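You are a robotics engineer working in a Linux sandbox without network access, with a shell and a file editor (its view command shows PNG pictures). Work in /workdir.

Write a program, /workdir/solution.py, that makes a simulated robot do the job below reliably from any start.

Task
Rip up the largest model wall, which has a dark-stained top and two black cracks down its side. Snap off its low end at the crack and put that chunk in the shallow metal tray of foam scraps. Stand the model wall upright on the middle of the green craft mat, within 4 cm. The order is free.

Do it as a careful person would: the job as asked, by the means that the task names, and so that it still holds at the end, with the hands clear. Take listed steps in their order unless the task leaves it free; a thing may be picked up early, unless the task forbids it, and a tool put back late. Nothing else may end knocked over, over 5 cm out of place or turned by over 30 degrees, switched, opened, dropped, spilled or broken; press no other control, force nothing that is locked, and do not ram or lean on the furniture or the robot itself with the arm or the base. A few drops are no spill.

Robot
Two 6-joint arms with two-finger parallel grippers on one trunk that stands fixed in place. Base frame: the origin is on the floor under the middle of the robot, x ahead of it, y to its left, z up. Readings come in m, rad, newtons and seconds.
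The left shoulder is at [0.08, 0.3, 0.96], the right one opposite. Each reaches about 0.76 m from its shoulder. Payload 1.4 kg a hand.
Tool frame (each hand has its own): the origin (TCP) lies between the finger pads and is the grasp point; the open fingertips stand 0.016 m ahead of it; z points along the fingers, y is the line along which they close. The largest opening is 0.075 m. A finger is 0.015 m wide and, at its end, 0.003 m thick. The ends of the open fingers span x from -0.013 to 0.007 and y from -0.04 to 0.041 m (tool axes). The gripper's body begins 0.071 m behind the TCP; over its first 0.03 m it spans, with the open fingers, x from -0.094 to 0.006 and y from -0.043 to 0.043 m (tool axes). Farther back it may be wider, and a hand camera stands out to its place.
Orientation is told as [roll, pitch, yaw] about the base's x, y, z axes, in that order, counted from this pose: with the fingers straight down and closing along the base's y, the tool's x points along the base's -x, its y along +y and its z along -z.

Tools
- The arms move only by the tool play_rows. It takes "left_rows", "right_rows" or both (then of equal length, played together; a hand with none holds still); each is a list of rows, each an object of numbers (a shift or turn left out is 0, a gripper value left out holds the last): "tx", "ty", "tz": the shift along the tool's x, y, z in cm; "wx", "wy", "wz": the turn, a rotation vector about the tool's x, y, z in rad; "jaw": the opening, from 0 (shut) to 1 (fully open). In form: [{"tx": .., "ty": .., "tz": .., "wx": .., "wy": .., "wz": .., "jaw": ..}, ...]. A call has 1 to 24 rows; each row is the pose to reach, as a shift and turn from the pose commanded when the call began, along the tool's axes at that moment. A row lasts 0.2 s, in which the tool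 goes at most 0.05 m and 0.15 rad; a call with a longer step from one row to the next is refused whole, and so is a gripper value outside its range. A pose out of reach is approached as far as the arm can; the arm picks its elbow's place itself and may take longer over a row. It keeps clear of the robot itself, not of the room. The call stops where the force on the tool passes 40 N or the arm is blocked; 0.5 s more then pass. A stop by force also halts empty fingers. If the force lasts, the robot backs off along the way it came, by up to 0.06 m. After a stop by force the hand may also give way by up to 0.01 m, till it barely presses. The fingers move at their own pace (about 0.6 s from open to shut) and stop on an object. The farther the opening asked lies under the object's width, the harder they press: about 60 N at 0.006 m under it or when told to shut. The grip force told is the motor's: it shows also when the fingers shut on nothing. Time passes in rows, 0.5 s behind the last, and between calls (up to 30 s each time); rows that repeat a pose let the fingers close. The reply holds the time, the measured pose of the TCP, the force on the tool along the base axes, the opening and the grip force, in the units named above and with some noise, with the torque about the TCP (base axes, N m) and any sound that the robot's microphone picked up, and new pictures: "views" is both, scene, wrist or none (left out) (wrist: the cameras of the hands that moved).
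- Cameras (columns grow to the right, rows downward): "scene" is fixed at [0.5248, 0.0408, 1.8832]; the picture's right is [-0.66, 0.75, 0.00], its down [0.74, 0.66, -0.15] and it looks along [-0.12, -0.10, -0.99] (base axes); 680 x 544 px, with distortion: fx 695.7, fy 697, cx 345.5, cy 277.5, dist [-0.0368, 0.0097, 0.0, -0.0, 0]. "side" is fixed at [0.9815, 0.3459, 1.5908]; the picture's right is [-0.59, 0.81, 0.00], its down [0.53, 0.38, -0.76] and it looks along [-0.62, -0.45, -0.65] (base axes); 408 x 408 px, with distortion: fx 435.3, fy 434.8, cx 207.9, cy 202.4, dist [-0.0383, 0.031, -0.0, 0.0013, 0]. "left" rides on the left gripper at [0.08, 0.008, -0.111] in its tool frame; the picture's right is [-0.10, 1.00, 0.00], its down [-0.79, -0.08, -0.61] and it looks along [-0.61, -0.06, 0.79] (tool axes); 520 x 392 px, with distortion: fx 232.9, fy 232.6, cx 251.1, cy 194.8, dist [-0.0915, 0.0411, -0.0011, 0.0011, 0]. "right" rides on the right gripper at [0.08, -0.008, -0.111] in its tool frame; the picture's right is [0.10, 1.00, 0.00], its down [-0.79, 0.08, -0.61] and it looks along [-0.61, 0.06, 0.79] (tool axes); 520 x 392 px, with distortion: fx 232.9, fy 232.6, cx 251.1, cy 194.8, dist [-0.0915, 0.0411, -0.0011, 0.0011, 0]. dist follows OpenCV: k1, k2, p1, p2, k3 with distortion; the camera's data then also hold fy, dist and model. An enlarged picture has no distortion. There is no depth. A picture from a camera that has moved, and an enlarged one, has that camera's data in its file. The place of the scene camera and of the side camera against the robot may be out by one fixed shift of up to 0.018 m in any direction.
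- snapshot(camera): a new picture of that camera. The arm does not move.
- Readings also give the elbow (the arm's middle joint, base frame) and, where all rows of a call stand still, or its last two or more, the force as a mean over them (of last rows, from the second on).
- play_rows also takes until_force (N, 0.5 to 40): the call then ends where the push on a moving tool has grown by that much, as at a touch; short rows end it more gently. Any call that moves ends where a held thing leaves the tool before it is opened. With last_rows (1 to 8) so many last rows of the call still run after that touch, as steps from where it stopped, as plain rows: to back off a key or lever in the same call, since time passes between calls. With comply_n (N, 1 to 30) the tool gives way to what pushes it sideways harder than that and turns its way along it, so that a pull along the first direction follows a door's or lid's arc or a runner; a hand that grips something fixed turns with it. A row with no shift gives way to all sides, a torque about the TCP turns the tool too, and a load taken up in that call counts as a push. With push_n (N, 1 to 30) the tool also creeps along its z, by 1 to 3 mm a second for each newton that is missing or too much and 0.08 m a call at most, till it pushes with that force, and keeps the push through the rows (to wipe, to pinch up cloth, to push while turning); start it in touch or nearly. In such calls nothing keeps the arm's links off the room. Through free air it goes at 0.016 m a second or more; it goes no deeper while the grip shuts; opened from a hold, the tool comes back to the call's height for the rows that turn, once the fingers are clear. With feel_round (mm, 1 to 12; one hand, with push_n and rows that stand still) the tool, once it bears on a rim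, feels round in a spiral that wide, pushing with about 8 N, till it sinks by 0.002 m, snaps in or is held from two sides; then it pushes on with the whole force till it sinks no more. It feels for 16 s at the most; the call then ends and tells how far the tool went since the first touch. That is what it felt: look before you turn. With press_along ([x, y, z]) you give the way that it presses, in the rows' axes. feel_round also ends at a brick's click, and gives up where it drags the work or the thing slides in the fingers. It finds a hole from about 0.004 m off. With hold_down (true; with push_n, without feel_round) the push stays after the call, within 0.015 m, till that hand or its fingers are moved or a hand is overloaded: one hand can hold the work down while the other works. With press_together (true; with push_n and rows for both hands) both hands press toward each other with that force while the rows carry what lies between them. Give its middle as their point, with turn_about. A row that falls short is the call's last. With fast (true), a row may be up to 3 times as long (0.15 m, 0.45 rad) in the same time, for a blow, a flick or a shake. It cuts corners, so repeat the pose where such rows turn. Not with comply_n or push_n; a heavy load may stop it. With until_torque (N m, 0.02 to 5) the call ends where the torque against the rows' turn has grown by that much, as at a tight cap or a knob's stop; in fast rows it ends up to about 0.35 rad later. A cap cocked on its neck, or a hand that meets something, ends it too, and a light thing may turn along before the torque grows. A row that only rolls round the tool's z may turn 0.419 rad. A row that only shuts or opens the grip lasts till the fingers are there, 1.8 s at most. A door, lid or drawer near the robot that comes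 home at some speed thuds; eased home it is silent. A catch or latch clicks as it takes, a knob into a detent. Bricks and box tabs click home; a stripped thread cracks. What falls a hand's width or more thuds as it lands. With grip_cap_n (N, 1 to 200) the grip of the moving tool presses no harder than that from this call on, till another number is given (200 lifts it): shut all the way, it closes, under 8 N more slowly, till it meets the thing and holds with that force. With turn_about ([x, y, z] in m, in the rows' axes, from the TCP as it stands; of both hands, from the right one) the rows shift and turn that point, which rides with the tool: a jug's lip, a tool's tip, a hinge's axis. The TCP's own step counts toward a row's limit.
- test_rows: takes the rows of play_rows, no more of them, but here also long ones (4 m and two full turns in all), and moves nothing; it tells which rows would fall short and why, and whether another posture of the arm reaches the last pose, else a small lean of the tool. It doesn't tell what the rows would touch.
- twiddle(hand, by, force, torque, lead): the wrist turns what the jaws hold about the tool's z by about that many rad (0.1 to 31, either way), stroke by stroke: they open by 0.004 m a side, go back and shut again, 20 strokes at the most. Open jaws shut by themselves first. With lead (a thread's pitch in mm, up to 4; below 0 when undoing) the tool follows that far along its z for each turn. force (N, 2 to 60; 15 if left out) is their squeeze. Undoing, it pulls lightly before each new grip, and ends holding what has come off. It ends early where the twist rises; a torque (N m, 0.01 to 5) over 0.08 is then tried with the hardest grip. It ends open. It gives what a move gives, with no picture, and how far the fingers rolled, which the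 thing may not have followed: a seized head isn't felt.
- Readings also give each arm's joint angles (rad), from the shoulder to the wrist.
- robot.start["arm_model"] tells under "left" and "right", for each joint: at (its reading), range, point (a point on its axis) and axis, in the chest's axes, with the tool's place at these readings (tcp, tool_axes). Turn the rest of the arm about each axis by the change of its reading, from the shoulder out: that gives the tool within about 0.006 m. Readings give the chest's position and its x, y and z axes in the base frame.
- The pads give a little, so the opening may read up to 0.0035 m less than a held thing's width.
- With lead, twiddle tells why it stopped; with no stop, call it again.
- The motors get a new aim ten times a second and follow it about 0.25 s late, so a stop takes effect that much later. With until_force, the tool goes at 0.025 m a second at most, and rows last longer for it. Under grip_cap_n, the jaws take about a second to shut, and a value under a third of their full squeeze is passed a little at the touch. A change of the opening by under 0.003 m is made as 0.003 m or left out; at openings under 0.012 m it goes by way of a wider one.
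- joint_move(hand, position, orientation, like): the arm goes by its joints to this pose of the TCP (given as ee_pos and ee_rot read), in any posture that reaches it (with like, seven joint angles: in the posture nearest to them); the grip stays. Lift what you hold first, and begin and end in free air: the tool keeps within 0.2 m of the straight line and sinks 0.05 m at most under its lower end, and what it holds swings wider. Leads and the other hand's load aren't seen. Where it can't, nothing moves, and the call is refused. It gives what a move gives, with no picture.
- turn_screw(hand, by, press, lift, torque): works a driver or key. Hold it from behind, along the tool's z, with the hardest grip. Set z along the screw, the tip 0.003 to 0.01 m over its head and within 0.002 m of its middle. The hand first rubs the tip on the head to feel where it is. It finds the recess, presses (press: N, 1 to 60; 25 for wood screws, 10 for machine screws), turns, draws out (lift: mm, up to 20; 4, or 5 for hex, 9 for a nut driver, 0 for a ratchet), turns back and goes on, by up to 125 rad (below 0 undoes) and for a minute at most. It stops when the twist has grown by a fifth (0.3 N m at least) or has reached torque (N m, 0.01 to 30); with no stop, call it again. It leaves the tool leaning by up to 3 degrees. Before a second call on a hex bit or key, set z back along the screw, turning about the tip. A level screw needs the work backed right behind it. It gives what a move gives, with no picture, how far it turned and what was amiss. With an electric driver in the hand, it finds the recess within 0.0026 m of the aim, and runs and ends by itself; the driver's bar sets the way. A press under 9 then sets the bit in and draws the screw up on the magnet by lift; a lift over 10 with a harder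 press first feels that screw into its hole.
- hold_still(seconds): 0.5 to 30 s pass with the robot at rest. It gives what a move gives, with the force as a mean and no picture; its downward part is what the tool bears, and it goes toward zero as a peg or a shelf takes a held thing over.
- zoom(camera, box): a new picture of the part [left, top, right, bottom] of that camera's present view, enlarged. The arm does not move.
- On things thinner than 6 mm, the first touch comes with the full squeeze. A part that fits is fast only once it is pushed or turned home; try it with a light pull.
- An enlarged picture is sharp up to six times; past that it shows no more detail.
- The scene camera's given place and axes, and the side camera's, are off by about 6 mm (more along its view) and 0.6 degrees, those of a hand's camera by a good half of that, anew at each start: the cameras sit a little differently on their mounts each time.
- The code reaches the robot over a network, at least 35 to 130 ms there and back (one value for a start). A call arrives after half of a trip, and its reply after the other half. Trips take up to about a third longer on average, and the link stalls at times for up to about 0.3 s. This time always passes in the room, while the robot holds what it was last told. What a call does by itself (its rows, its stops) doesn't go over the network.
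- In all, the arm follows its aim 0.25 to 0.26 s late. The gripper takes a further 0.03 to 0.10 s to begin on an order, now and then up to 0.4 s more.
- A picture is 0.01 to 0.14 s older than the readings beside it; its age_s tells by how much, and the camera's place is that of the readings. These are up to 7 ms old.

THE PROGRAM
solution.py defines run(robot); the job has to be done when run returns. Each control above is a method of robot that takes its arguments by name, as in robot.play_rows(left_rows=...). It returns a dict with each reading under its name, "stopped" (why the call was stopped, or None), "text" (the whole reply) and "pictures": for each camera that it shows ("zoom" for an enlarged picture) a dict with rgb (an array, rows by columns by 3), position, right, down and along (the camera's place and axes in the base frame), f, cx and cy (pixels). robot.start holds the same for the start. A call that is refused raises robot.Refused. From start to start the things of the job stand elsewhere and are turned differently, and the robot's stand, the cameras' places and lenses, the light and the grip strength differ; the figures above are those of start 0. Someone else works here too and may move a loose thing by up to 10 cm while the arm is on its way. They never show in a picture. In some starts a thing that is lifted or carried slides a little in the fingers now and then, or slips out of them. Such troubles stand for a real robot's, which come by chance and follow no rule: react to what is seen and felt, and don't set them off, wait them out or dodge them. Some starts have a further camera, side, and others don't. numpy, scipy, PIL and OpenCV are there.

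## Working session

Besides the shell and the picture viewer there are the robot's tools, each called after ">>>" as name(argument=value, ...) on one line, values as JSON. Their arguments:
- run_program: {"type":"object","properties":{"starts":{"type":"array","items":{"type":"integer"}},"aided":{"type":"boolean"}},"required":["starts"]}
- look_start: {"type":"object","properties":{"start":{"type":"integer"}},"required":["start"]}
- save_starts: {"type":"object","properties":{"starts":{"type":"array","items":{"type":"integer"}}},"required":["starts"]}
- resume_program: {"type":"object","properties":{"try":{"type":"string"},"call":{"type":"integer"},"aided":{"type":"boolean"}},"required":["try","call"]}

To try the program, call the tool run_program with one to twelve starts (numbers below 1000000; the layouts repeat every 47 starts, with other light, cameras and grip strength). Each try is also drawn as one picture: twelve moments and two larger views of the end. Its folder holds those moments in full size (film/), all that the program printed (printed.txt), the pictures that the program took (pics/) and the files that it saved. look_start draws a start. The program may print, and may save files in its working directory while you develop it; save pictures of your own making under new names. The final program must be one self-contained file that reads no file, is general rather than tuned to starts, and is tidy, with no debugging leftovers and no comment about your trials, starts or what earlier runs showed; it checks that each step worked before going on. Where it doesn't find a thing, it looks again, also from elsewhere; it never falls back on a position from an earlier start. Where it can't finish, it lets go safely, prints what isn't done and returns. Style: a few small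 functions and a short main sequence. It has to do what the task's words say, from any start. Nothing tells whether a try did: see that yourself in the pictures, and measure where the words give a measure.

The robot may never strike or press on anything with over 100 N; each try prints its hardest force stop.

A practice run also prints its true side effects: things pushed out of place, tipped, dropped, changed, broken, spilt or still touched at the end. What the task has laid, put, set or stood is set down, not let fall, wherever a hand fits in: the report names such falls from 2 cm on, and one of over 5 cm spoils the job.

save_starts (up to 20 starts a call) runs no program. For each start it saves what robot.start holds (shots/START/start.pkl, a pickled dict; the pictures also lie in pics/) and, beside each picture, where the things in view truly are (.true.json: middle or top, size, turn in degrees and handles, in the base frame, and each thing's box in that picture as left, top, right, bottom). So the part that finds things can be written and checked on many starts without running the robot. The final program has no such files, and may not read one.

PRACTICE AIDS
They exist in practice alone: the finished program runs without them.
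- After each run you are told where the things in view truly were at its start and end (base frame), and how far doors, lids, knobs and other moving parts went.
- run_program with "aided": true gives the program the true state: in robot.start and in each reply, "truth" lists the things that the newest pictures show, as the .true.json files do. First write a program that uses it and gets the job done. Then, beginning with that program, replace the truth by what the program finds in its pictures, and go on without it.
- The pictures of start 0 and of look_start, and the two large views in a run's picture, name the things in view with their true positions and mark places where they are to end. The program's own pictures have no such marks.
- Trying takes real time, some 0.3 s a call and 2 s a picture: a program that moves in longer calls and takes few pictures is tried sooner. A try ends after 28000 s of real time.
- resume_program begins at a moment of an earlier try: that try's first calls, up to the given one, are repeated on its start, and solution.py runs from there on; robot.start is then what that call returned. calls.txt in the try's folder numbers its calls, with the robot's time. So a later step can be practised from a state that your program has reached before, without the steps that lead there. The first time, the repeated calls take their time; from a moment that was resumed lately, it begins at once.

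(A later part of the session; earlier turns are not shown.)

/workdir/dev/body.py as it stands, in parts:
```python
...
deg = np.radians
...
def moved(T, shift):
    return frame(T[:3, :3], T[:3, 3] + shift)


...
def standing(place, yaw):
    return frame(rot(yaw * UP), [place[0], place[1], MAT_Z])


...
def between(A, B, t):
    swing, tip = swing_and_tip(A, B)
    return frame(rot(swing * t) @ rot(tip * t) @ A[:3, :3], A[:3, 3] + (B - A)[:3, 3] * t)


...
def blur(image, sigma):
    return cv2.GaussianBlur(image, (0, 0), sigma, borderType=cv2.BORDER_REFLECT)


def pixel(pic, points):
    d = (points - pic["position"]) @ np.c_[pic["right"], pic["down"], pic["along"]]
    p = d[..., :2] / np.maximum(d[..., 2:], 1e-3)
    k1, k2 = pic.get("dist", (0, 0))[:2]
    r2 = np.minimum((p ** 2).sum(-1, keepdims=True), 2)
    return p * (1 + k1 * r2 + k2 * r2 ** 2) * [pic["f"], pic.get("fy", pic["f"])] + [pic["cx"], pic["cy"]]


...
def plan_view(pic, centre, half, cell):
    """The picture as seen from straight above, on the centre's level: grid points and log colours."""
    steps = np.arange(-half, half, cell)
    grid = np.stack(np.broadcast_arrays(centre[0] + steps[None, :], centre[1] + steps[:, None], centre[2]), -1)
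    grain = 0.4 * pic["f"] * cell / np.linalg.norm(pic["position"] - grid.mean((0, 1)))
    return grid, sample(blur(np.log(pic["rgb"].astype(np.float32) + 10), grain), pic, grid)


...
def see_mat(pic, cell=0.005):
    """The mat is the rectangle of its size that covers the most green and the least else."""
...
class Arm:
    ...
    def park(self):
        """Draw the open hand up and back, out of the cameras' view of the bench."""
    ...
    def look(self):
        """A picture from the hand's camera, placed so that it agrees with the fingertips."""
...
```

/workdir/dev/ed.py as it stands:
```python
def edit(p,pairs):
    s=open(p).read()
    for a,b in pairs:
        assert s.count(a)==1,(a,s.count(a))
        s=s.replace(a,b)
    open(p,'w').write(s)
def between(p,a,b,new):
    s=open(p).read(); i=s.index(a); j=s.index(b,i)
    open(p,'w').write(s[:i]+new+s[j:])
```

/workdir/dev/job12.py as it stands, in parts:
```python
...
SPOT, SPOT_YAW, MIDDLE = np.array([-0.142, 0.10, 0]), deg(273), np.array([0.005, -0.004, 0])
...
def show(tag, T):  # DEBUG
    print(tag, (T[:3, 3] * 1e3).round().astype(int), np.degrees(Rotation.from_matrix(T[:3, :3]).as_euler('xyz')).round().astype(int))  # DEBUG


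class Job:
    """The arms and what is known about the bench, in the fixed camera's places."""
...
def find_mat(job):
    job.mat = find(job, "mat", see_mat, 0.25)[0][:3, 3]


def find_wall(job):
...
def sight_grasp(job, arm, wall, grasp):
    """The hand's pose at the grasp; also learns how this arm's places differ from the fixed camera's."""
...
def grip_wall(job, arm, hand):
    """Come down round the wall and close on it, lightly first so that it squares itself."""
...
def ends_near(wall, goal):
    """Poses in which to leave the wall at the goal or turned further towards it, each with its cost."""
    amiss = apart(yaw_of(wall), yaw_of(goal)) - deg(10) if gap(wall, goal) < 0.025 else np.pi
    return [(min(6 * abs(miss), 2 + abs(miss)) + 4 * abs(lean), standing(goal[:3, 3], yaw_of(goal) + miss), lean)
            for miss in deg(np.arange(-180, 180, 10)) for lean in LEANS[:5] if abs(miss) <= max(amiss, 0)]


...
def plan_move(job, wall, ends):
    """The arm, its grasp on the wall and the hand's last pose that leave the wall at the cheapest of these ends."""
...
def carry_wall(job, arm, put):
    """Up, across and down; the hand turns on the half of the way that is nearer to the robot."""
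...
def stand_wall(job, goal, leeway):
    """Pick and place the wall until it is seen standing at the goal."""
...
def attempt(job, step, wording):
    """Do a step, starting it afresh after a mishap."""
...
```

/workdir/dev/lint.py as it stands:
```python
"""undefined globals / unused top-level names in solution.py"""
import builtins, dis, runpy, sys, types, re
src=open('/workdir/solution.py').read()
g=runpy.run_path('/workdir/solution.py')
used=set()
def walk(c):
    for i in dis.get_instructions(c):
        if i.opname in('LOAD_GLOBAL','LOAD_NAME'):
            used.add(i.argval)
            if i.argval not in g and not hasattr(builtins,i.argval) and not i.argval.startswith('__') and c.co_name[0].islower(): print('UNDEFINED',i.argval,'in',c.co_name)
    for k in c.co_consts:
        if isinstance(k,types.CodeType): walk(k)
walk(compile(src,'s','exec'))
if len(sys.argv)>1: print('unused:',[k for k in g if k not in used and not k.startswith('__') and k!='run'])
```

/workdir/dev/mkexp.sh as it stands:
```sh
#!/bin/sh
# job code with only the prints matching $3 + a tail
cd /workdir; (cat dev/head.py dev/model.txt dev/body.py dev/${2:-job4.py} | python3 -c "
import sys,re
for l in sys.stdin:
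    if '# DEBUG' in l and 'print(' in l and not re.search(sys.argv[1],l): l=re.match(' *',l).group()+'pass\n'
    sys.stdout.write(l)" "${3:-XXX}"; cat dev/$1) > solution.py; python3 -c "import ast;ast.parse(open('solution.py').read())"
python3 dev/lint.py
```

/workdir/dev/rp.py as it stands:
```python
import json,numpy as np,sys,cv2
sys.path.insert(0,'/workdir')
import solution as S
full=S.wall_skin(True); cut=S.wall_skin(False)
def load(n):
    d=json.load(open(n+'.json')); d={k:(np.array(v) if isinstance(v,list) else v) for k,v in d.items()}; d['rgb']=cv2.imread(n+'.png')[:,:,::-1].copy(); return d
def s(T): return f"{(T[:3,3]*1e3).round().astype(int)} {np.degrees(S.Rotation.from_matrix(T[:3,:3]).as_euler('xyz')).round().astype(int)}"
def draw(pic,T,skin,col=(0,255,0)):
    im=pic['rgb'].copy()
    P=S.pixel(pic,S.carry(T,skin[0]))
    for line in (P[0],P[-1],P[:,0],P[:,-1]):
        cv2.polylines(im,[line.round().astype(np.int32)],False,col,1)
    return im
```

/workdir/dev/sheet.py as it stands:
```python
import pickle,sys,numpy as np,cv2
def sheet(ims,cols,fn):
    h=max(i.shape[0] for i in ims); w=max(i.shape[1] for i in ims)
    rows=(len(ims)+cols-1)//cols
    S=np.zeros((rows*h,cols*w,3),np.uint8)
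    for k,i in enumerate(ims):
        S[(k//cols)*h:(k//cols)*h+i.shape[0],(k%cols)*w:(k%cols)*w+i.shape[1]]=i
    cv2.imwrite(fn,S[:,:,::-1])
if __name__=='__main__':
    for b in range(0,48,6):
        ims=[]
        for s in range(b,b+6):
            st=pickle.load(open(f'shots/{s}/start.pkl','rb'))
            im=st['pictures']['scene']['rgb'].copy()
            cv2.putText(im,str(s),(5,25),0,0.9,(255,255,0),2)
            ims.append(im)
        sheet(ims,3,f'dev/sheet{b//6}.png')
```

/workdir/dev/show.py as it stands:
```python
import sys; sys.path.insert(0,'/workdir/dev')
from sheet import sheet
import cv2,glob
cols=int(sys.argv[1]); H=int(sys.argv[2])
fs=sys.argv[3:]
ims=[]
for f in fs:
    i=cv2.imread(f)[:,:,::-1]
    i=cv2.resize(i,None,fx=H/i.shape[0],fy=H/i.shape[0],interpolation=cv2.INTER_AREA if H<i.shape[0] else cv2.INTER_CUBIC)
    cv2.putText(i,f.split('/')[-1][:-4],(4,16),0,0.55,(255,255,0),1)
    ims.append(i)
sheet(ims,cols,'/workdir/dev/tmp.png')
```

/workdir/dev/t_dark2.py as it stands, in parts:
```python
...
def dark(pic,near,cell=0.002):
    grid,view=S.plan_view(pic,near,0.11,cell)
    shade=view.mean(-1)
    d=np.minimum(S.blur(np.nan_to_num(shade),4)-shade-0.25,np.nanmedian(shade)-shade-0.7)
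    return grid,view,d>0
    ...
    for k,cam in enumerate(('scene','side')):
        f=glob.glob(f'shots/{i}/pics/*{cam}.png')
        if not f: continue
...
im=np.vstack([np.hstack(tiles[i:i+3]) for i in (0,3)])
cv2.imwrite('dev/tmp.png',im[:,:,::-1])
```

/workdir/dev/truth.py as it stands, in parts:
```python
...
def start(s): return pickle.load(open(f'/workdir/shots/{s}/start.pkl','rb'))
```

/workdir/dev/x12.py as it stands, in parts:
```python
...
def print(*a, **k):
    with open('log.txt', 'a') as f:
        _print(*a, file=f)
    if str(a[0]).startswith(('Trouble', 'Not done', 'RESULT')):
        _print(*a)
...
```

```bash
cd /workdir && cat > dev/t_dryer.py <<'E'
import sys; sys.path.insert(0,'/workdir/dev')
from rp import *
import glob,re
def view(pic,m):
    return S.plan_view(pic,m+[-0.03,-0.15,0.05],0.14,0.002)[1]
for d in sorted(glob.glob('runs/06[4-9]*')+glob.glob('runs/07*')):
    fs=sorted(glob.glob(d+'/pics/*scene.png'))
    if len(fs)<3: continue
    m=S.see_mat(load(fs[1][:-4]))[1][:3,3]
    out=[];prev=None
    for f in fs[1:]:
        v=view(load(f[:-4]),m); g=v.mean(-1)
        ok=np.isfinite(g); dark=np.nan_to_num(np.nanmedian(g)-g-0.5).clip(0,0.4)
        dark[110:]=0
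        if prev is not None:
            ch=np.abs(dark-prev).sum()/prev.sum()
            if ch>0.3: out.append(f"{f.split('/')[-1][:3]}:{ch:.2f}")
        prev=dark
    st=int(d.split('start')[1])
    if out: print(d[5:],'L',st%47,*out,flush=True)
E
timeout 550 python3 dev/t_dryer.py; for d in 071_start130 065_start134 070_start121; do ls runs/$d/pics/*scene.png | tr '\n' ' '; echo; done
```

```text
064_start104 L 10 150:0.40
064_start106 L 12 144:0.61
064_start107 L 13 102:0.31 202:0.33
065_start107 L 13 144:0.39
065_start111 L 17 174:0.35
065_start7 L 7 167:1.10
067_start101 L 7 174:1.05
067_start108 L 14 160:0.36
067_start115 L 21 152:0.37
069_start115 L 21 162:0.40
069_start117 L 23 162:0.35
069_start119 L 25 156:0.32
069_start120 L 26 159:0.39
069_start121 L 27 178:0.30
070_start122 L 28 110:0.37
070_start123 L 29 196:0.31
071_start125 L 31 143:0.41
071_start127 L 33 157:1.40
071_start128 L 34 137:0.31
071_start129 L 35 169:0.32
071_start131 L 37 150:0.42
071_start133 L 39 146:0.54
074_start140 L 46 193:0.68
075_start143 L 2 156:0.33
075_start144 L 3 043:0.33 183:0.40 196:0.31
075_start145 L 4 147:0.42
075_start146 L 5 170:0.34
075_start147 L 6 135:0.33 166:0.32
075_start148 L 7 159:1.99
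075_start149 L 8 155:0.42
076_start141 L 0 042:2.05
076_start144 L 3 091:0.33 196:0.39 250:0.36
077_start107 L 13 078:0.45 112:0.35 143:0.32 181:0.33
077_start116 L 22 077:0.39 113:1.96 152:2.68
077_start132 L 38 065:0.41 141:0.50
077_start144 L 3 339:0.36
runs/071_start130/pics/000_scene.png runs/071_start130/pics/006_scene.png runs/071_start130/pics/009_scene.png runs/071_start130/pics/016_scene.png runs/071_start130/pics/051_scene.png runs/071_start130/pics/110_scene.png runs/071_start130/pics/128_scene.png runs/071_start130/pics/129_scene.png runs/071_start130/pics/158_scene.png 
runs/065_start134/pics/000_scene.png runs/065_start134/pics/006_scene.png runs/065_start134/pics/009_scene.png runs/065_start134/pics/016_scene.png runs/065_start134/pics/046_scene.png runs/065_start134/pics/106_scene.png runs/065_start134/pics/119_scene.png runs/065_start134/pics/120_scene.png runs/065_start134/pics/152_scene.png 
runs/070_start121/pics/000_scene.png runs/070_start121/pics/006_scene.png runs/070_start121/pics/009_scene.png runs/070_start121/pics/018_scene.png runs/070_start121/pics/021_scene.png runs/070_start121/pics/028_scene.png runs/070_start121/pics/054_scene.png runs/070_start121/pics/125_scene.png runs/070_start121/pics/137_scene.png runs/070_start121/pics/167_scene.png runs/070_start121/pics/168_scene.png runs/070_start121/pics/169_scene.png runs/070_start121/pics/183_scene.png runs/070_start121/pics/199_scene.png runs/070_start121/pics/200_scene.png 
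```

```bash
cd /workdir && cat > dev/t_dr2.py <<'E'
import sys; sys.path.insert(0,'/workdir/dev')
from rp import *
import glob
T=[]
for d,k in (('065_start7',167),('067_start101',174),('071_start127',157),('075_start148',159),('076_start141',42),('074_start140',193)):
    fs=sorted(glob.glob(f'runs/{d}/pics/*scene.png')); i=[int(f.split('/')[-1][:3]) for f in fs].index(k)
    m=S.see_mat(load(fs[1][:-4]))[1][:3,3]; print(d,m.round(3),[f.split('/')[-1][:3] for f in fs])
    for f in fs[i-1:i+1]:
        v=S.plan_view(load(f[:-4]),m+[-0.03,-0.1,0.05],0.26,0.0015)[1]
        T.append(np.clip(np.exp(np.nan_to_num(v))-10,0,255).astype(np.uint8))
cv2.imwrite('dev/tmp.png',np.vstack([np.hstack(T[i:i+4]) for i in (0,4,8)])[:,:,::-1])
E
python3 dev/t_dr2.py; grep -h plan runs/075_start148/log.txt runs/067_start101/log.txt runs/076_start141/log.txt runs/074_start140/log.txt
```

```text
065_start7 [ 0.675 -0.135  0.863] ['000', '006', '009', '015', '049', '056', '122', '139', '140', '167', '173', '193']
067_start101 [ 0.655 -0.155  0.863] ['000', '006', '009', '015', '045', '052', '130', '147', '148', '174', '182', '187', '215']
071_start127 [ 0.565 -0.14   0.863] ['000', '006', '009', '040', '047', '108', '124', '125', '157']
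075_start148 [ 0.645 -0.145  0.863] ['000', '006', '009', '016', '046', '047', '054', '116', '130', '131', '159', '165', '194']
076_start141 [ 0.605 -0.25   0.863] ['000', '006', '009', '042', '051', '060', '069']
074_start140 [ 0.6   -0.215  0.863] ['000', '006', '009', '016', '024', '055', '086', '087', '148', '163', '164', '193']
plan right [ 0 45] -0.02 take lean 0 askew 0 put lean 0 heading 273
plan right [ 0 55] -0.03 take lean -0 askew 0 put lean 0 heading 180
plan right [ 0 55] -0.03 take lean 0 askew 0 put lean 0 heading 180
plan right [ 0 45  0  0  0]
plan right [ 0 55  0  0  0]
plan right [ 0 55  0  0  0]
plan right [ 0 55  0  0  0]
plan right [180  30] -0.11 take lean 0 askew -0 put lean 48 heading 157
plan right [180  30] 0.03 take lean 0 askew 0 put lean -72 heading 299
plan right [180  30] 0.03 take lean 0 askew 0 put lean -72 heading 299
plan right [180  30] -0.97 take lean 0 askew 0 put lean -72 heading 299
plan right [180  30] -0.97 take lean -0 askew 0 put lean -72 heading 299
plan right [180  45] -2.58 take lean -0 askew 0 put lean 0 heading 123
plan right [180  45] -2.73 take lean 0 askew -0 put lean 0 heading 133
plan left [180  45] -1.02 take lean -0 askew -0 put lean 0 heading 93
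plan right [ 0 30] -0.01 take lean 0 askew 0 put lean 0 heading 180
```

View /workdir/dev/tmp.png

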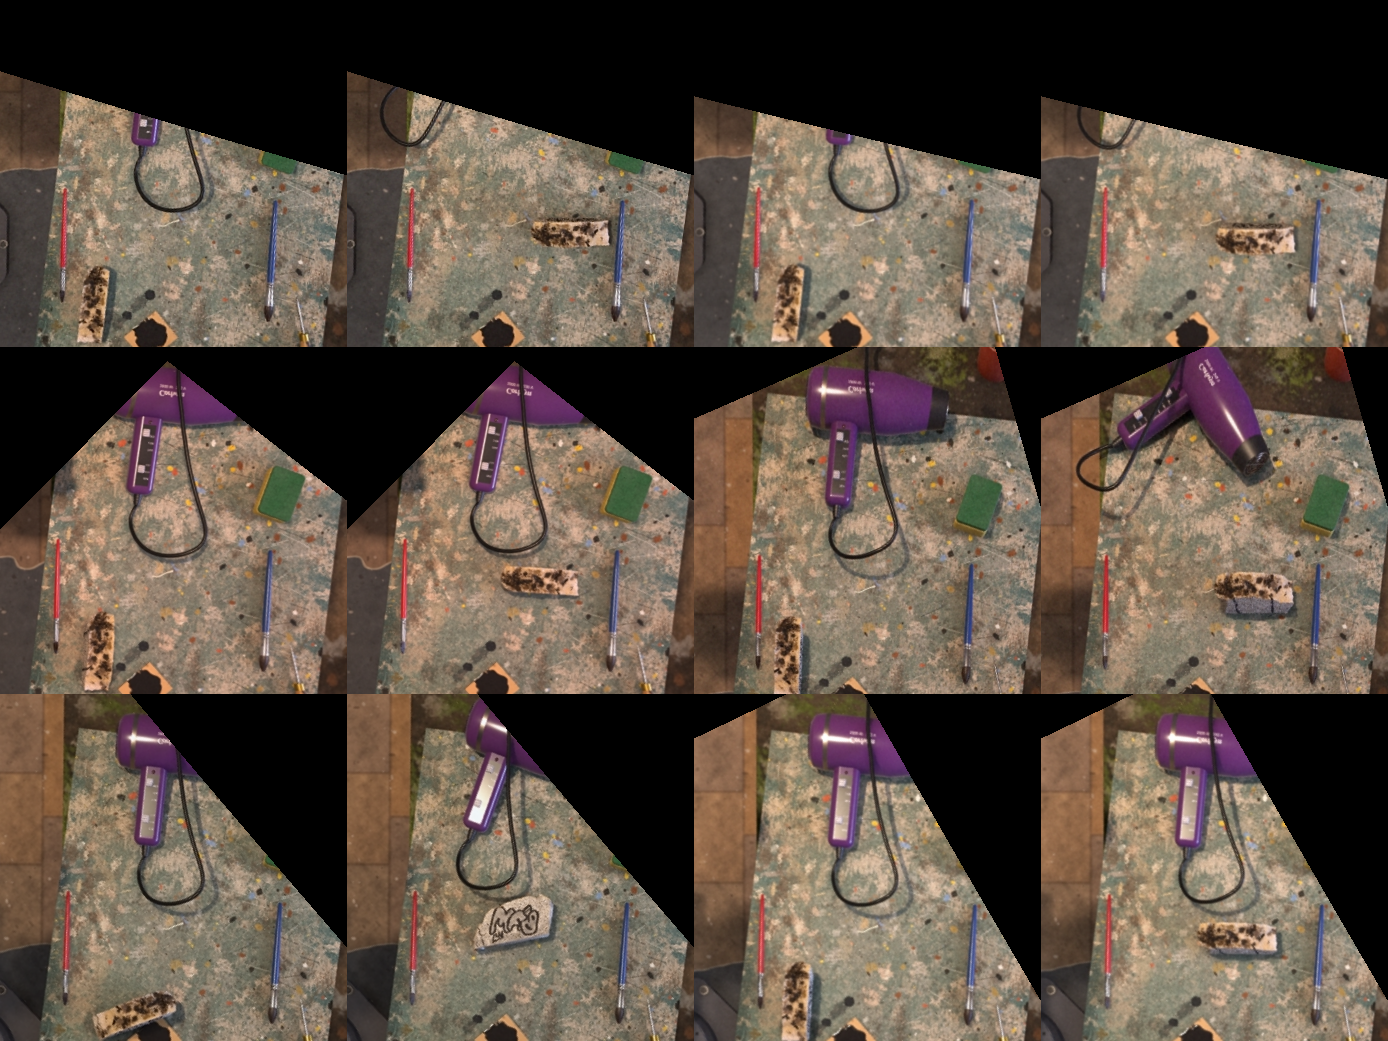

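```bash
cd /workdir
cat > dev/t_cord.py <<'E'
import sys; sys.path.insert(0,'/workdir/dev')
from rp import *
import glob,pickle
hs=np.arange(0,0.11,0.003); acc=np.zeros((2,len(hs),130,130)); cnt=np.zeros_like(acc)
for i in range(0,60):
    for k,cam in enumerate(('scene','side')):
        f=glob.glob(f'shots/{i}/pics/*{cam}.png')
        if not f: continue
        pic=load(f[0][:-4]); m=S.see_mat(pic)[1][:3,3]
        for j,h in enumerate(hs):
            g,v=S.plan_view(pic,m+[-0.02,-0.13,h],0.13,0.002); sh=v.mean(-1)[:130,:130]
            d=np.minimum(S.blur(np.nan_to_num(sh),4)-sh-0.25,np.nanmedian(sh)-sh-0.7)>0
            acc[k,j]+=d; cnt[k,j]+=np.isfinite(sh)
P=acc/(cnt+1); V=np.sqrt(P[0]*P[1]); pickle.dump((hs,P),open('dev/cord.pkl','wb'))
from scipy.ndimage import gaussian_filter
V=gaussian_filter(V,1)
top=V.max(0); H=hs[V.argmax(0)]
im=cv2.applyColorMap((H/0.1*255).clip(0,255).astype(np.uint8),cv2.COLORMAP_JET)*(top/top.max())[...,None]**2*1.5
im=cv2.resize(im.clip(0,255).astype(np.uint8),None,fx=6,fy=6)
pts=[]
T=top.copy()
while T.max()>0.45*top.max():
    i,j=np.unravel_index(T.argmax(),T.shape); x,y=-0.15+j*.002,-0.26+i*.002
    pts.append((round(x*1e3),round(y*1e3),round(H[i,j]*1e3),round(top[i,j],2))); cv2.putText(im,'%d,%d,%d'%pts[-1][:3],(j*6+8,i*6),0,0.4,(255,255,255))
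    T[np.hypot(*(np.mgrid[:130,:130]-np.array([i,j])[:,None,None]))<8]=0
cv2.imwrite('dev/tmp.png',im)
E
python3 dev/t_cord.py
cat > dev/x12.py <<'E'

_print = print
def print(*a, **k):
    with open('log.txt', 'a') as f:
        _print(*a, file=f)
    if str(a[0]).startswith(('Trouble', 'Not done', 'RESULT')):
        _print(*a)
_play = play
WATCH = []
def play(paths, jaw=None, **options):
    n = _play(paths, jaw, **options)
    if WATCH and len(list(paths.values())[0]) > 1 or WATCH and jaw is not None:
        arm = list(paths)[0]
        for cam in ('scene', 'side'):
            if cam in arm.robot.start['pictures']:
                u, v = pixel(arm.robot.start['pictures'][cam], WATCH[0] + [-0.05, -0.04, 0.06])
                r = 110 if cam == 'scene' else 80
                H, W = arm.robot.start['pictures'][cam]['rgb'].shape[:2]
                arm.robot.zoom(camera=cam, box=[int(max(0, u - r)), int(max(0, v - r)), int(min(W, u + r)), int(min(H, v + r))])
        show('watch', moved(arm.pose, -WATCH[0]))
    return n
_carry = carry_wall
def run(robot):
    job = Job(robot)
    find_mat(job)
    for arm in job.arms:
        arm.look()
    attempt(job, lambda job: stand_wall(job, standing(job.mat + SPOT, SPOT_YAW), deg(12)), 'spot')
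    wall = find_wall(job)
    arm, grasp, put = plan_move(job, wall, ends_near(wall, standing(job.mat + MIDDLE, np.pi)))
    grip_wall(job, arm, sight_grasp(job, arm, wall, grasp))
    WATCH.append(job.mat)
    carry_wall(job, arm, moved(put, arm.offset))
    arm.park()
    WATCH.clear()
    find_wall(job)
E
cp dev/body.py dev/body_v10.py; cp dev/body_v9.py dev/body.py; sh dev/mkexp.sh x12.py job12.py '.'; cp dev/body_v10.py dev/body.py
```

```text
(no output)
```

View /workdir/dev/tmp.png

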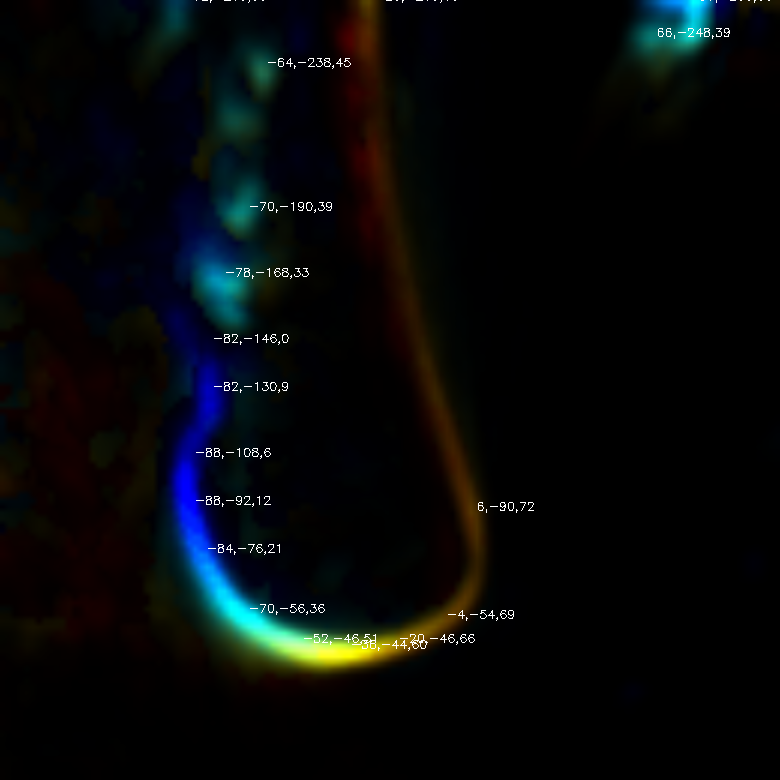

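>>> run_program(starts=[148])

```text
start 148: the program ran to its end; ended at 133 s after 89 calls; force stops 0; side effects: none; picture: runs/079_start148/film.png
truly, at the start (base frame, m): cracked wall end middle [0.607, -0.113, 0.88], turned -168.0 degrees; scrap tray middle [0.585, 0.242, 0.871], turned 6.0 degrees; model wall middle [0.544, -0.125, 0.895], turned -168.0 degrees; middle of the craft mat top [0.662, -0.154, 0.863], turned 90.0 degrees; dryer heat switch middle [0.581, -0.324, 0.902], slid to 0.01 (shut 0.0, open 0.02); red paint brush middle [0.459, -0.132, 0.867], turned 91.0 degrees; black paint bottle middle [0.5, 0.35, 0.909], turned 65.0 degrees; dryer speed switch middle [0.587, -0.376, 0.91], slid to 0.0 (shut 0.0, open 0.02); lid middle [0.5, 0.35, 0.953], turned 65.0 degrees; white paint bottle middle [0.508, 0.408, 0.909], turned 77.0 degrees; lid middle [0.508, 0.408, 0.953], turned 77.0 degrees; foam offcut middle [0.549, 0.248, 0.869], turned -84.0 degrees; grey paint bottle middle [0.5, 0.466, 0.909], turned 89.0 degrees; hair dryer middle [0.637, -0.369, 0.9], turned 6.0 degrees; lid middle [0.5, 0.466, 0.953], turned 89.0 degrees; foam offcut middle [0.557, 0.219, 0.869], turned -84.0 degrees
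truly, at the end (base frame, m): cracked wall end middle [0.739, -0.173, 0.88], turned 176.0 degrees; scrap tray middle [0.585, 0.242, 0.871], turned 6.0 degrees; model wall middle [0.675, -0.169, 0.895], turned 176.0 degrees; middle of the craft mat top [0.662, -0.154, 0.863], turned 90.0 degrees; lid middle [0.5, 0.35, 0.953], turned 65.0 degrees; lid middle [0.508, 0.408, 0.953], turned 77.0 degrees; black paint bottle middle [0.5, 0.35, 0.909], turned 65.0 degrees; white paint bottle middle [0.508, 0.408, 0.909], turned 77.0 degrees; grey paint bottle middle [0.5, 0.466, 0.909], turned 89.0 degrees; lid middle [0.508, 0.524, 0.953], turned 101.0 degrees; umber paint bottle middle [0.508, 0.524, 0.909], turned 101.0 degrees; dryer heat switch middle [0.581, -0.324, 0.902], slid to 0.01 (shut 0.0, open 0.02); dryer speed switch middle [0.587, -0.376, 0.91], slid to 0.0 (shut 0.0, open 0.02); lid middle [0.5, 0.582, 0.953], turned 113.0 degrees; red paint brush middle [0.459, -0.132, 0.867], turned 91.0 degrees; foam offcut middle [0.549, 0.248, 0.869], turned -84.0 degrees
truly, parts that move: dryer heat switch slides from 0 (shut) to 20 (open) mm: 10 at the start, 10 to 10 on the way, 10 at the end; dryer speed switch slides from 0 (shut) to 20 (open) mm: 0 at the start, 0 to 0 on the way, 0 at the end
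Trouble: stopped in row 9 (right hand): the held thing left the tool; the commanded pose is now the measured one
```

```bash
cd /workdir && grep -v "out of reach" runs/079_start148/log.txt | tail -22 | cut -c1-170; ls runs/079_start148/pics/*zoom*.png; python3 dev/show.py 4 340 $(ls runs/079_start148/pics/*zoom*.png)
```

```text
   sink [-14  -6  -4  -5  -5  -5  -1  -1  -3  -1] lag 4 3.5 8.6 73.2
   fallen 0 0.97
wall 1.00 [490 -43 863] [  0   0 -88]
   fallen 0 0.97
wall 1.00 [490 -43 863] [  0   0 -88]
plan right [ 0 45] -0.03 take lean 0 askew 0 put lean 0 heading 180
  right eye 0.84 [530 -25 874] [  7   3 -87]
   fallen 0 0.97
wall 1.00 [490 -43 863] [  0   0 -88]
  right eye 0.78 [528 -44 881] [  6  -1 -85]
  right eye 0.67 [523 -53 879] [  4  -2 -83]
   gripped 0.0365
watch [-15  15 103] [-180   45 -180]
watch [ 24  -8 104] [-180   45 -180]
   carried [-8.  5. 46.]
watch [ 29 -14  95] [180  45 180]
   sink [-4  0] lag 4 -0.5 8.2 127.9
watch [ 36 -12  80] [179  45 180]
watch [ 15 -15 122] [178  49 179]
watch [-339 -218  165] [-180   25 -180]
   fallen 0 0.97
wall 1.00 [ 664 -166  863] [  0   0 176]
runs/079_start148/pics/085_zoom.png
runs/079_start148/pics/087_zoom.png
runs/079_start148/pics/089_zoom.png
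runs/079_start148/pics/090_zoom.png
runs/079_start148/pics/092_zoom.png
runs/079_start148/pics/093_zoom.png
runs/079_start148/pics/097_zoom.png
runs/079_start148/pics/098_zoom.png
runs/079_start148/pics/101_zoom.png
runs/079_start148/pics/102_zoom.png
runs/079_start148/pics/104_zoom.png
runs/079_start148/pics/105_zoom.png
```

View /workdir/dev/tmp.png

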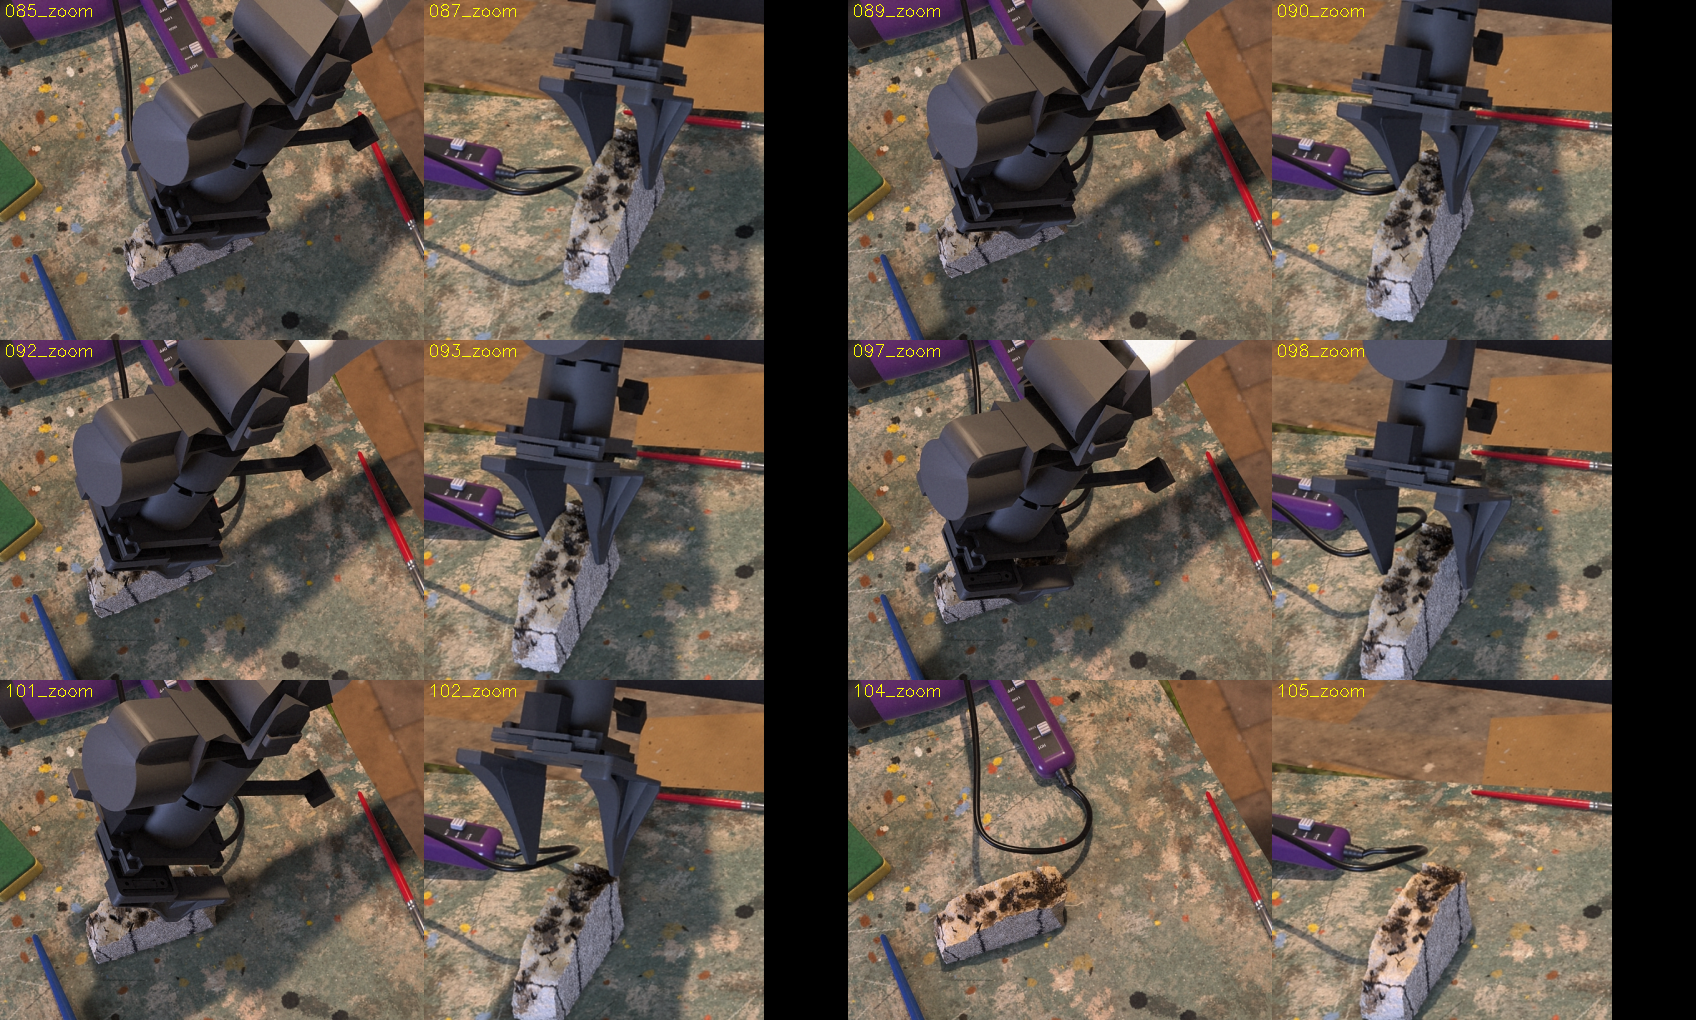

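```bash
cd /workdir && cat > dev/x13.py <<'E'

_print = print
def print(*a, **k):
    with open('log.txt', 'a') as f:
        _print(*a, file=f)
    if str(a[0]).startswith(('Trouble', 'Not done', 'RESULT')):
        _print(*a)
_play = play
WATCH = []
def play(paths, jaw=None, **options):
    if not WATCH:
        return _play(paths, jaw, **options)
    arm = list(paths)[0]
    n = _play({arm: paths[arm][:5]}, jaw, **options)
    cam = 'side'
    u, v = pixel(arm.robot.start['pictures'][cam], WATCH[0] + [-0.07, -0.08, 0.06])
    r = 100
    H, W = arm.robot.start['pictures'][cam]['rgb'].shape[:2]
    arm.robot.zoom(camera=cam, box=[int(max(0, u - r)), int(max(0, v - r)), int(min(W, u + r)), int(min(H, v + r))])
    show('watch %s' % arm.readings['right_force'], moved(arm.pose, -WATCH[0]))
    return n
_carry = carry_wall
class Quit(BaseException): pass
def carry_wall(job, arm, put):
    if job.snapped:
        WATCH.append(job.mat)
    _carry(job, arm, put)
    if job.snapped:
        arm.park()
        WATCH.clear()
        find_wall(job)
        raise Quit
_run = run
def run(robot):
    try: _run(robot)
    except Quit: pass
E
cp dev/body_v8.py dev/body.py; sh dev/mkexp.sh x13.py job11.py '.'; cp dev/body_v10.py dev/body.py; grep -v "out of reach" runs/075_start148/log.txt | tail -24 | cut -c1-170
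```

```text
hand [559 251 888] [180  25 180]
  tray eye 0.73 [586 243 872] [0 0 4]
   sink [ 0 -6 -2 -1] lag 5 3.0 50.1 147.4
  t=148
chunk 0.61 [568 257 863] [  0   0 -14]
  t=152
wall 0.98 [495 -43 863] [  0  -1 -87]
plan right [ 0 55] -0.03 take lean -0 askew 0 put lean 0 heading 180
  right eye 0.81 [534 -22 872] [ 13   4 -89]
  right eye 0.58 [538 -36 870] [  14   -5 -100]
   carried [-3.  1. 44.]
   sink [-1 -6 -4 -4 -5 -2  0] lag 14 3.6 8.6 194.9
  t=196
wall 0.97 [ 676 -145  863] [  0   0 180]
plan right [ 0 55] -0.03 take lean 0 askew 0 put lean 0 heading 180
  right eye 0.87 [ 703 -135  892] [  -2    7 -180]
  t=208
wall 0.98 [ 676 -145  863] [  0   0 180]
  right eye 0.88 [ 703 -135  893] [ -2   6 180]
  right eye 0.88 [ 704 -134  891] [  -1    7 -180]
   carried [-0. -2. 26.]
   sink [ 1 -6 -3 -6 -6 -5 -4 -3 -2 -1 -1 -1] lag 5 3.1 8.7 238.6
  t=240
wall 0.97 [ 665 -144  863] [  0   0 180]
```

>>> run_program(starts=[148])

```text
start 148: the program crashed; ended at 34 s after 22 calls; force stops 0; side effects: wall is still touched; picture: runs/080_start148/film.png
truly, at the start (base frame, m): cracked wall end middle [0.607, -0.113, 0.88], turned -168.0 degrees; scrap tray middle [0.585, 0.242, 0.871], turned 6.0 degrees; model wall middle [0.544, -0.125, 0.895], turned -168.0 degrees; middle of the craft mat top [0.662, -0.154, 0.863], turned 90.0 degrees; dryer heat switch middle [0.581, -0.324, 0.902], slid to 0.01 (shut 0.0, open 0.02); red paint brush middle [0.459, -0.132, 0.867], turned 91.0 degrees; black paint bottle middle [0.5, 0.35, 0.909], turned 65.0 degrees; dryer speed switch middle [0.587, -0.376, 0.91], slid to 0.0 (shut 0.0, open 0.02); lid middle [0.5, 0.35, 0.953], turned 65.0 degrees; white paint bottle middle [0.508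, 0.408, 0.909], turned 77.0 degrees; lid middle [0.508, 0.408, 0.953], turned 77.0 degrees; foam offcut middle [0.549, 0.248, 0.869], turned -84.0 degrees; grey paint bottle middle [0.5, 0.466, 0.909], turned 89.0 degrees; hair dryer middle [0.637, -0.369, 0.9], turned 6.0 degrees; lid middle [0.5, 0.466, 0.953], turned 89.0 degrees; foam offcut middle [0.557, 0.219, 0.869], turned -84.0 degrees
truly, at the end (base frame, m): cracked wall end middle [0.607, -0.113, 0.88], turned -168.0 degrees; scrap tray middle [0.585, 0.242, 0.871], turned 6.0 degrees; model wall middle [0.544, -0.126, 0.895], turned -168.0 degrees; middle of the craft mat top [0.662, -0.154, 0.863], turned 90.0 degrees; red paint brush middle [0.459, -0.132, 0.867], turned 91.0 degrees; craft mat middle [0.662, -0.154, 0.861], turned 90.0 degrees; square palette middle [0.598, 0.012, 0.864], turned 90.0 degrees; dryer heat switch middle [0.581, -0.324, 0.902], slid to 0.01 (shut 0.0, open 0.02); long palette middle [0.543, 0.084, 0.864], turned 90.0 degrees; lid middle [0.5, 0.35, 0.953], turned 65.0 degrees; lid middle [0.508, 0.408, 0.953], turned 77.0 degrees; rinse tin middle [0.678, 0.065, 0.901], turned 90.0 degrees; black paint bottle middle [0.5, 0.35, 0.909], turned 65.0 degrees; blue mop brush middle [0.786, -0.11, 0.868], turned 94.0 degrees; white paint bottle middle [0.508, 0.408, 0.909], turned 77.0 degrees; dryer speed switch middle [0.587, -0.376, 0.91], slid to 0.0 (shut 0.0, open 0.02)
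truly, parts that move: dryer heat switch slides from 0 (shut) to 20 (open) mm: 10 at the start, 10 to 10 on the way, 10 at the end; dryer speed switch slides from 0 (shut) to 20 (open) mm: 0 at the start, 0 to 0 on the way, 0 at the end
Traceback (most recent call last):
  File "solution.py", line 925, in run
    try: _run(robot)
         ~~~~^^^^^^^
  File "solution.py", line 888, in run
    attempt(job, snap_off_end, "snapping the low end off the wall")
    ~~~~~~~^^^^^^^^^^^^^^^^^^^^^^^^^^^^^^^^^^^^^^^^^^^^^^^^^^^^^^^^
  File "solution.py", line 879, in attempt
    return step(job)
  File "solution.py", line 782, in snap_off_end
    stand_wall(job, standing(job.mat + SPOT, SPOT_YAW), deg(12))
    ~~~~~~~~~~^^^^^^^^^^^^^^^^^^^^^^^^^^^^^^^^^^^^^^^^^^^^^^^^^^
  File "solution.py", line 730, in stand_wall
    carry_wall(arm, moved(put, arm.offset))
    ~~~~~~~~~~^^^^^^^^^^^^^^^^^^^^^^^^^^^^^
TypeError: carry_wall() missing 1 required positional argument: 'put'
```

```bash
cd /workdir && python3 - <<'E'
import sys; sys.path.insert(0,'dev')
from ed import *
between('dev/x13.py',"_carry = carry_wall","_run = run","""_carry = carry_wall
class Quit(BaseException): pass
JOB = []
_middle = stand_on_middle
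def stand_on_middle(job):
    JOB.append(job)
    _middle(job)
def carry_wall(arm, put):
    if JOB:
        WATCH.append(JOB[0].mat)
    _carry(arm, put)
    if JOB:
        arm.park()
        WATCH.clear()
        find_wall(JOB[0])
        raise Quit
""")
E
cp dev/body_v8.py dev/body.py; sh dev/mkexp.sh x13.py job11.py '.'; cp dev/body_v10.py dev/body.py
```

```text
(no output)
```

>>> run_program(starts=[148])

```text
start 148: the program ran to its end; ended at 205 s after 154 calls; force stops 0; side effects: none; picture: runs/081_start148/film.png
truly, at the start (base frame, m): cracked wall end middle [0.607, -0.113, 0.88], turned -168.0 degrees; scrap tray middle [0.585, 0.242, 0.871], turned 6.0 degrees; model wall middle [0.544, -0.125, 0.895], turned -168.0 degrees; middle of the craft mat top [0.662, -0.154, 0.863], turned 90.0 degrees; dryer heat switch middle [0.581, -0.324, 0.902], slid to 0.01 (shut 0.0, open 0.02); red paint brush middle [0.459, -0.132, 0.867], turned 91.0 degrees; black paint bottle middle [0.5, 0.35, 0.909], turned 65.0 degrees; dryer speed switch middle [0.587, -0.376, 0.91], slid to 0.0 (shut 0.0, open 0.02); lid middle [0.5, 0.35, 0.953], turned 65.0 degrees; white paint bottle middle [0.508, 0.408, 0.909], turned 77.0 degrees; lid middle [0.508, 0.408, 0.953], turned 77.0 degrees; foam offcut middle [0.549, 0.248, 0.869], turned -84.0 degrees; grey paint bottle middle [0.5, 0.466, 0.909], turned 89.0 degrees; hair dryer middle [0.637, -0.369, 0.9], turned 6.0 degrees; lid middle [0.5, 0.466, 0.953], turned 89.0 degrees; foam offcut middle [0.557, 0.219, 0.869], turned -84.0 degrees
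truly, at the end (base frame, m): cracked wall end middle [0.577, 0.241, 0.881], turned 1.0 degrees; scrap tray middle [0.587, 0.242, 0.871], turned 6.0 degrees; model wall middle [0.684, -0.143, 0.895], turned -179.0 degrees; middle of the craft mat top [0.662, -0.154, 0.863], turned 90.0 degrees; lid middle [0.5, 0.35, 0.953], turned 65.0 degrees; black paint bottle middle [0.5, 0.35, 0.909], turned 65.0 degrees; dryer heat switch middle [0.51, -0.412, 0.902], slid to 0.01 (shut 0.0, open 0.02); white paint bottle middle [0.508, 0.408, 0.909], turned 77.0 degrees; dryer speed switch middle [0.555, -0.438, 0.91], slid to 0.0 (shut 0.0, open 0.02); red paint brush middle [0.459, -0.132, 0.867], turned 91.0 degrees; foam offcut middle [0.538, 0.234, 0.869], turned -101.0 degrees; foam offcut middle [0.551, 0.248, 0.869], turned -84.0 degrees; hair dryer middle [0.58, -0.394, 0.9], turned 59.0 degrees; small model wall middle [0.62, 0.38, 0.889], turned -84.0 degrees; foam offcut middle [0.628, 0.235, 0.869], turned -84.0 degrees; long palette middle [0.543, 0.084, 0.864], turned 90.0 degrees
truly, parts that move: dryer heat switch slides from 0 (shut) to 20 (open) mm: 10 at the start, 10 to 10 on the way, 10 at the end; dryer speed switch slides from 0 (shut) to 20 (open) mm: 0 at the start, 0 to 0 on the way, 0 at the end
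```

```bash
cd /workdir && grep watch runs/081_start148/log.txt | cut -c1-170 | cat -n; python3 dev/show.py 7 240 $(ls runs/081_start148/pics/*zoom*.png)
```

```text
     1	watch [9.3, 2.1, 1.1] [-118  103   86] [178  55 -97]
     2	watch [5.0, 1.8, 3.2] [-92  90  92] [ 178   55 -124]
     3	watch [2.1, 2.1, 0.9] [-68  77  97] [ 179   56 -151]
     4	watch [-0.5, -2.7, -0.8] [-45  55  95] [179  55 180]
     5	watch [-11.9, -4.3, -2.7] [12 23 99] [179  56 179]
     6	watch [-6.4, -1.1, -0.2] [ 37  10 102] [179  56 179]
     7	watch [0.5, 2.0, 2.9] [ 37  10 102] [179  56 179]
     8	watch [-9.4, -2.3, 0.9] [ 41   9 100] [179  57 179]
     9	watch [-2.9, 0.4, 1.3] [40  9 93] [179  56 180]
    10	watch [6.4, 2.1, 1.3] [22  5 98] [-179   54 -179]
    11	watch [0.3, 1.2, -1.1] [-140  -88  132] [179  42 180]
    12	watch [4.7, -0.6, 2.7] [-308 -195  161] [-180   28  180]
    13	watch [5.0, 0.8, 4.5] [-342 -213  171] [-180   26 -180]
```

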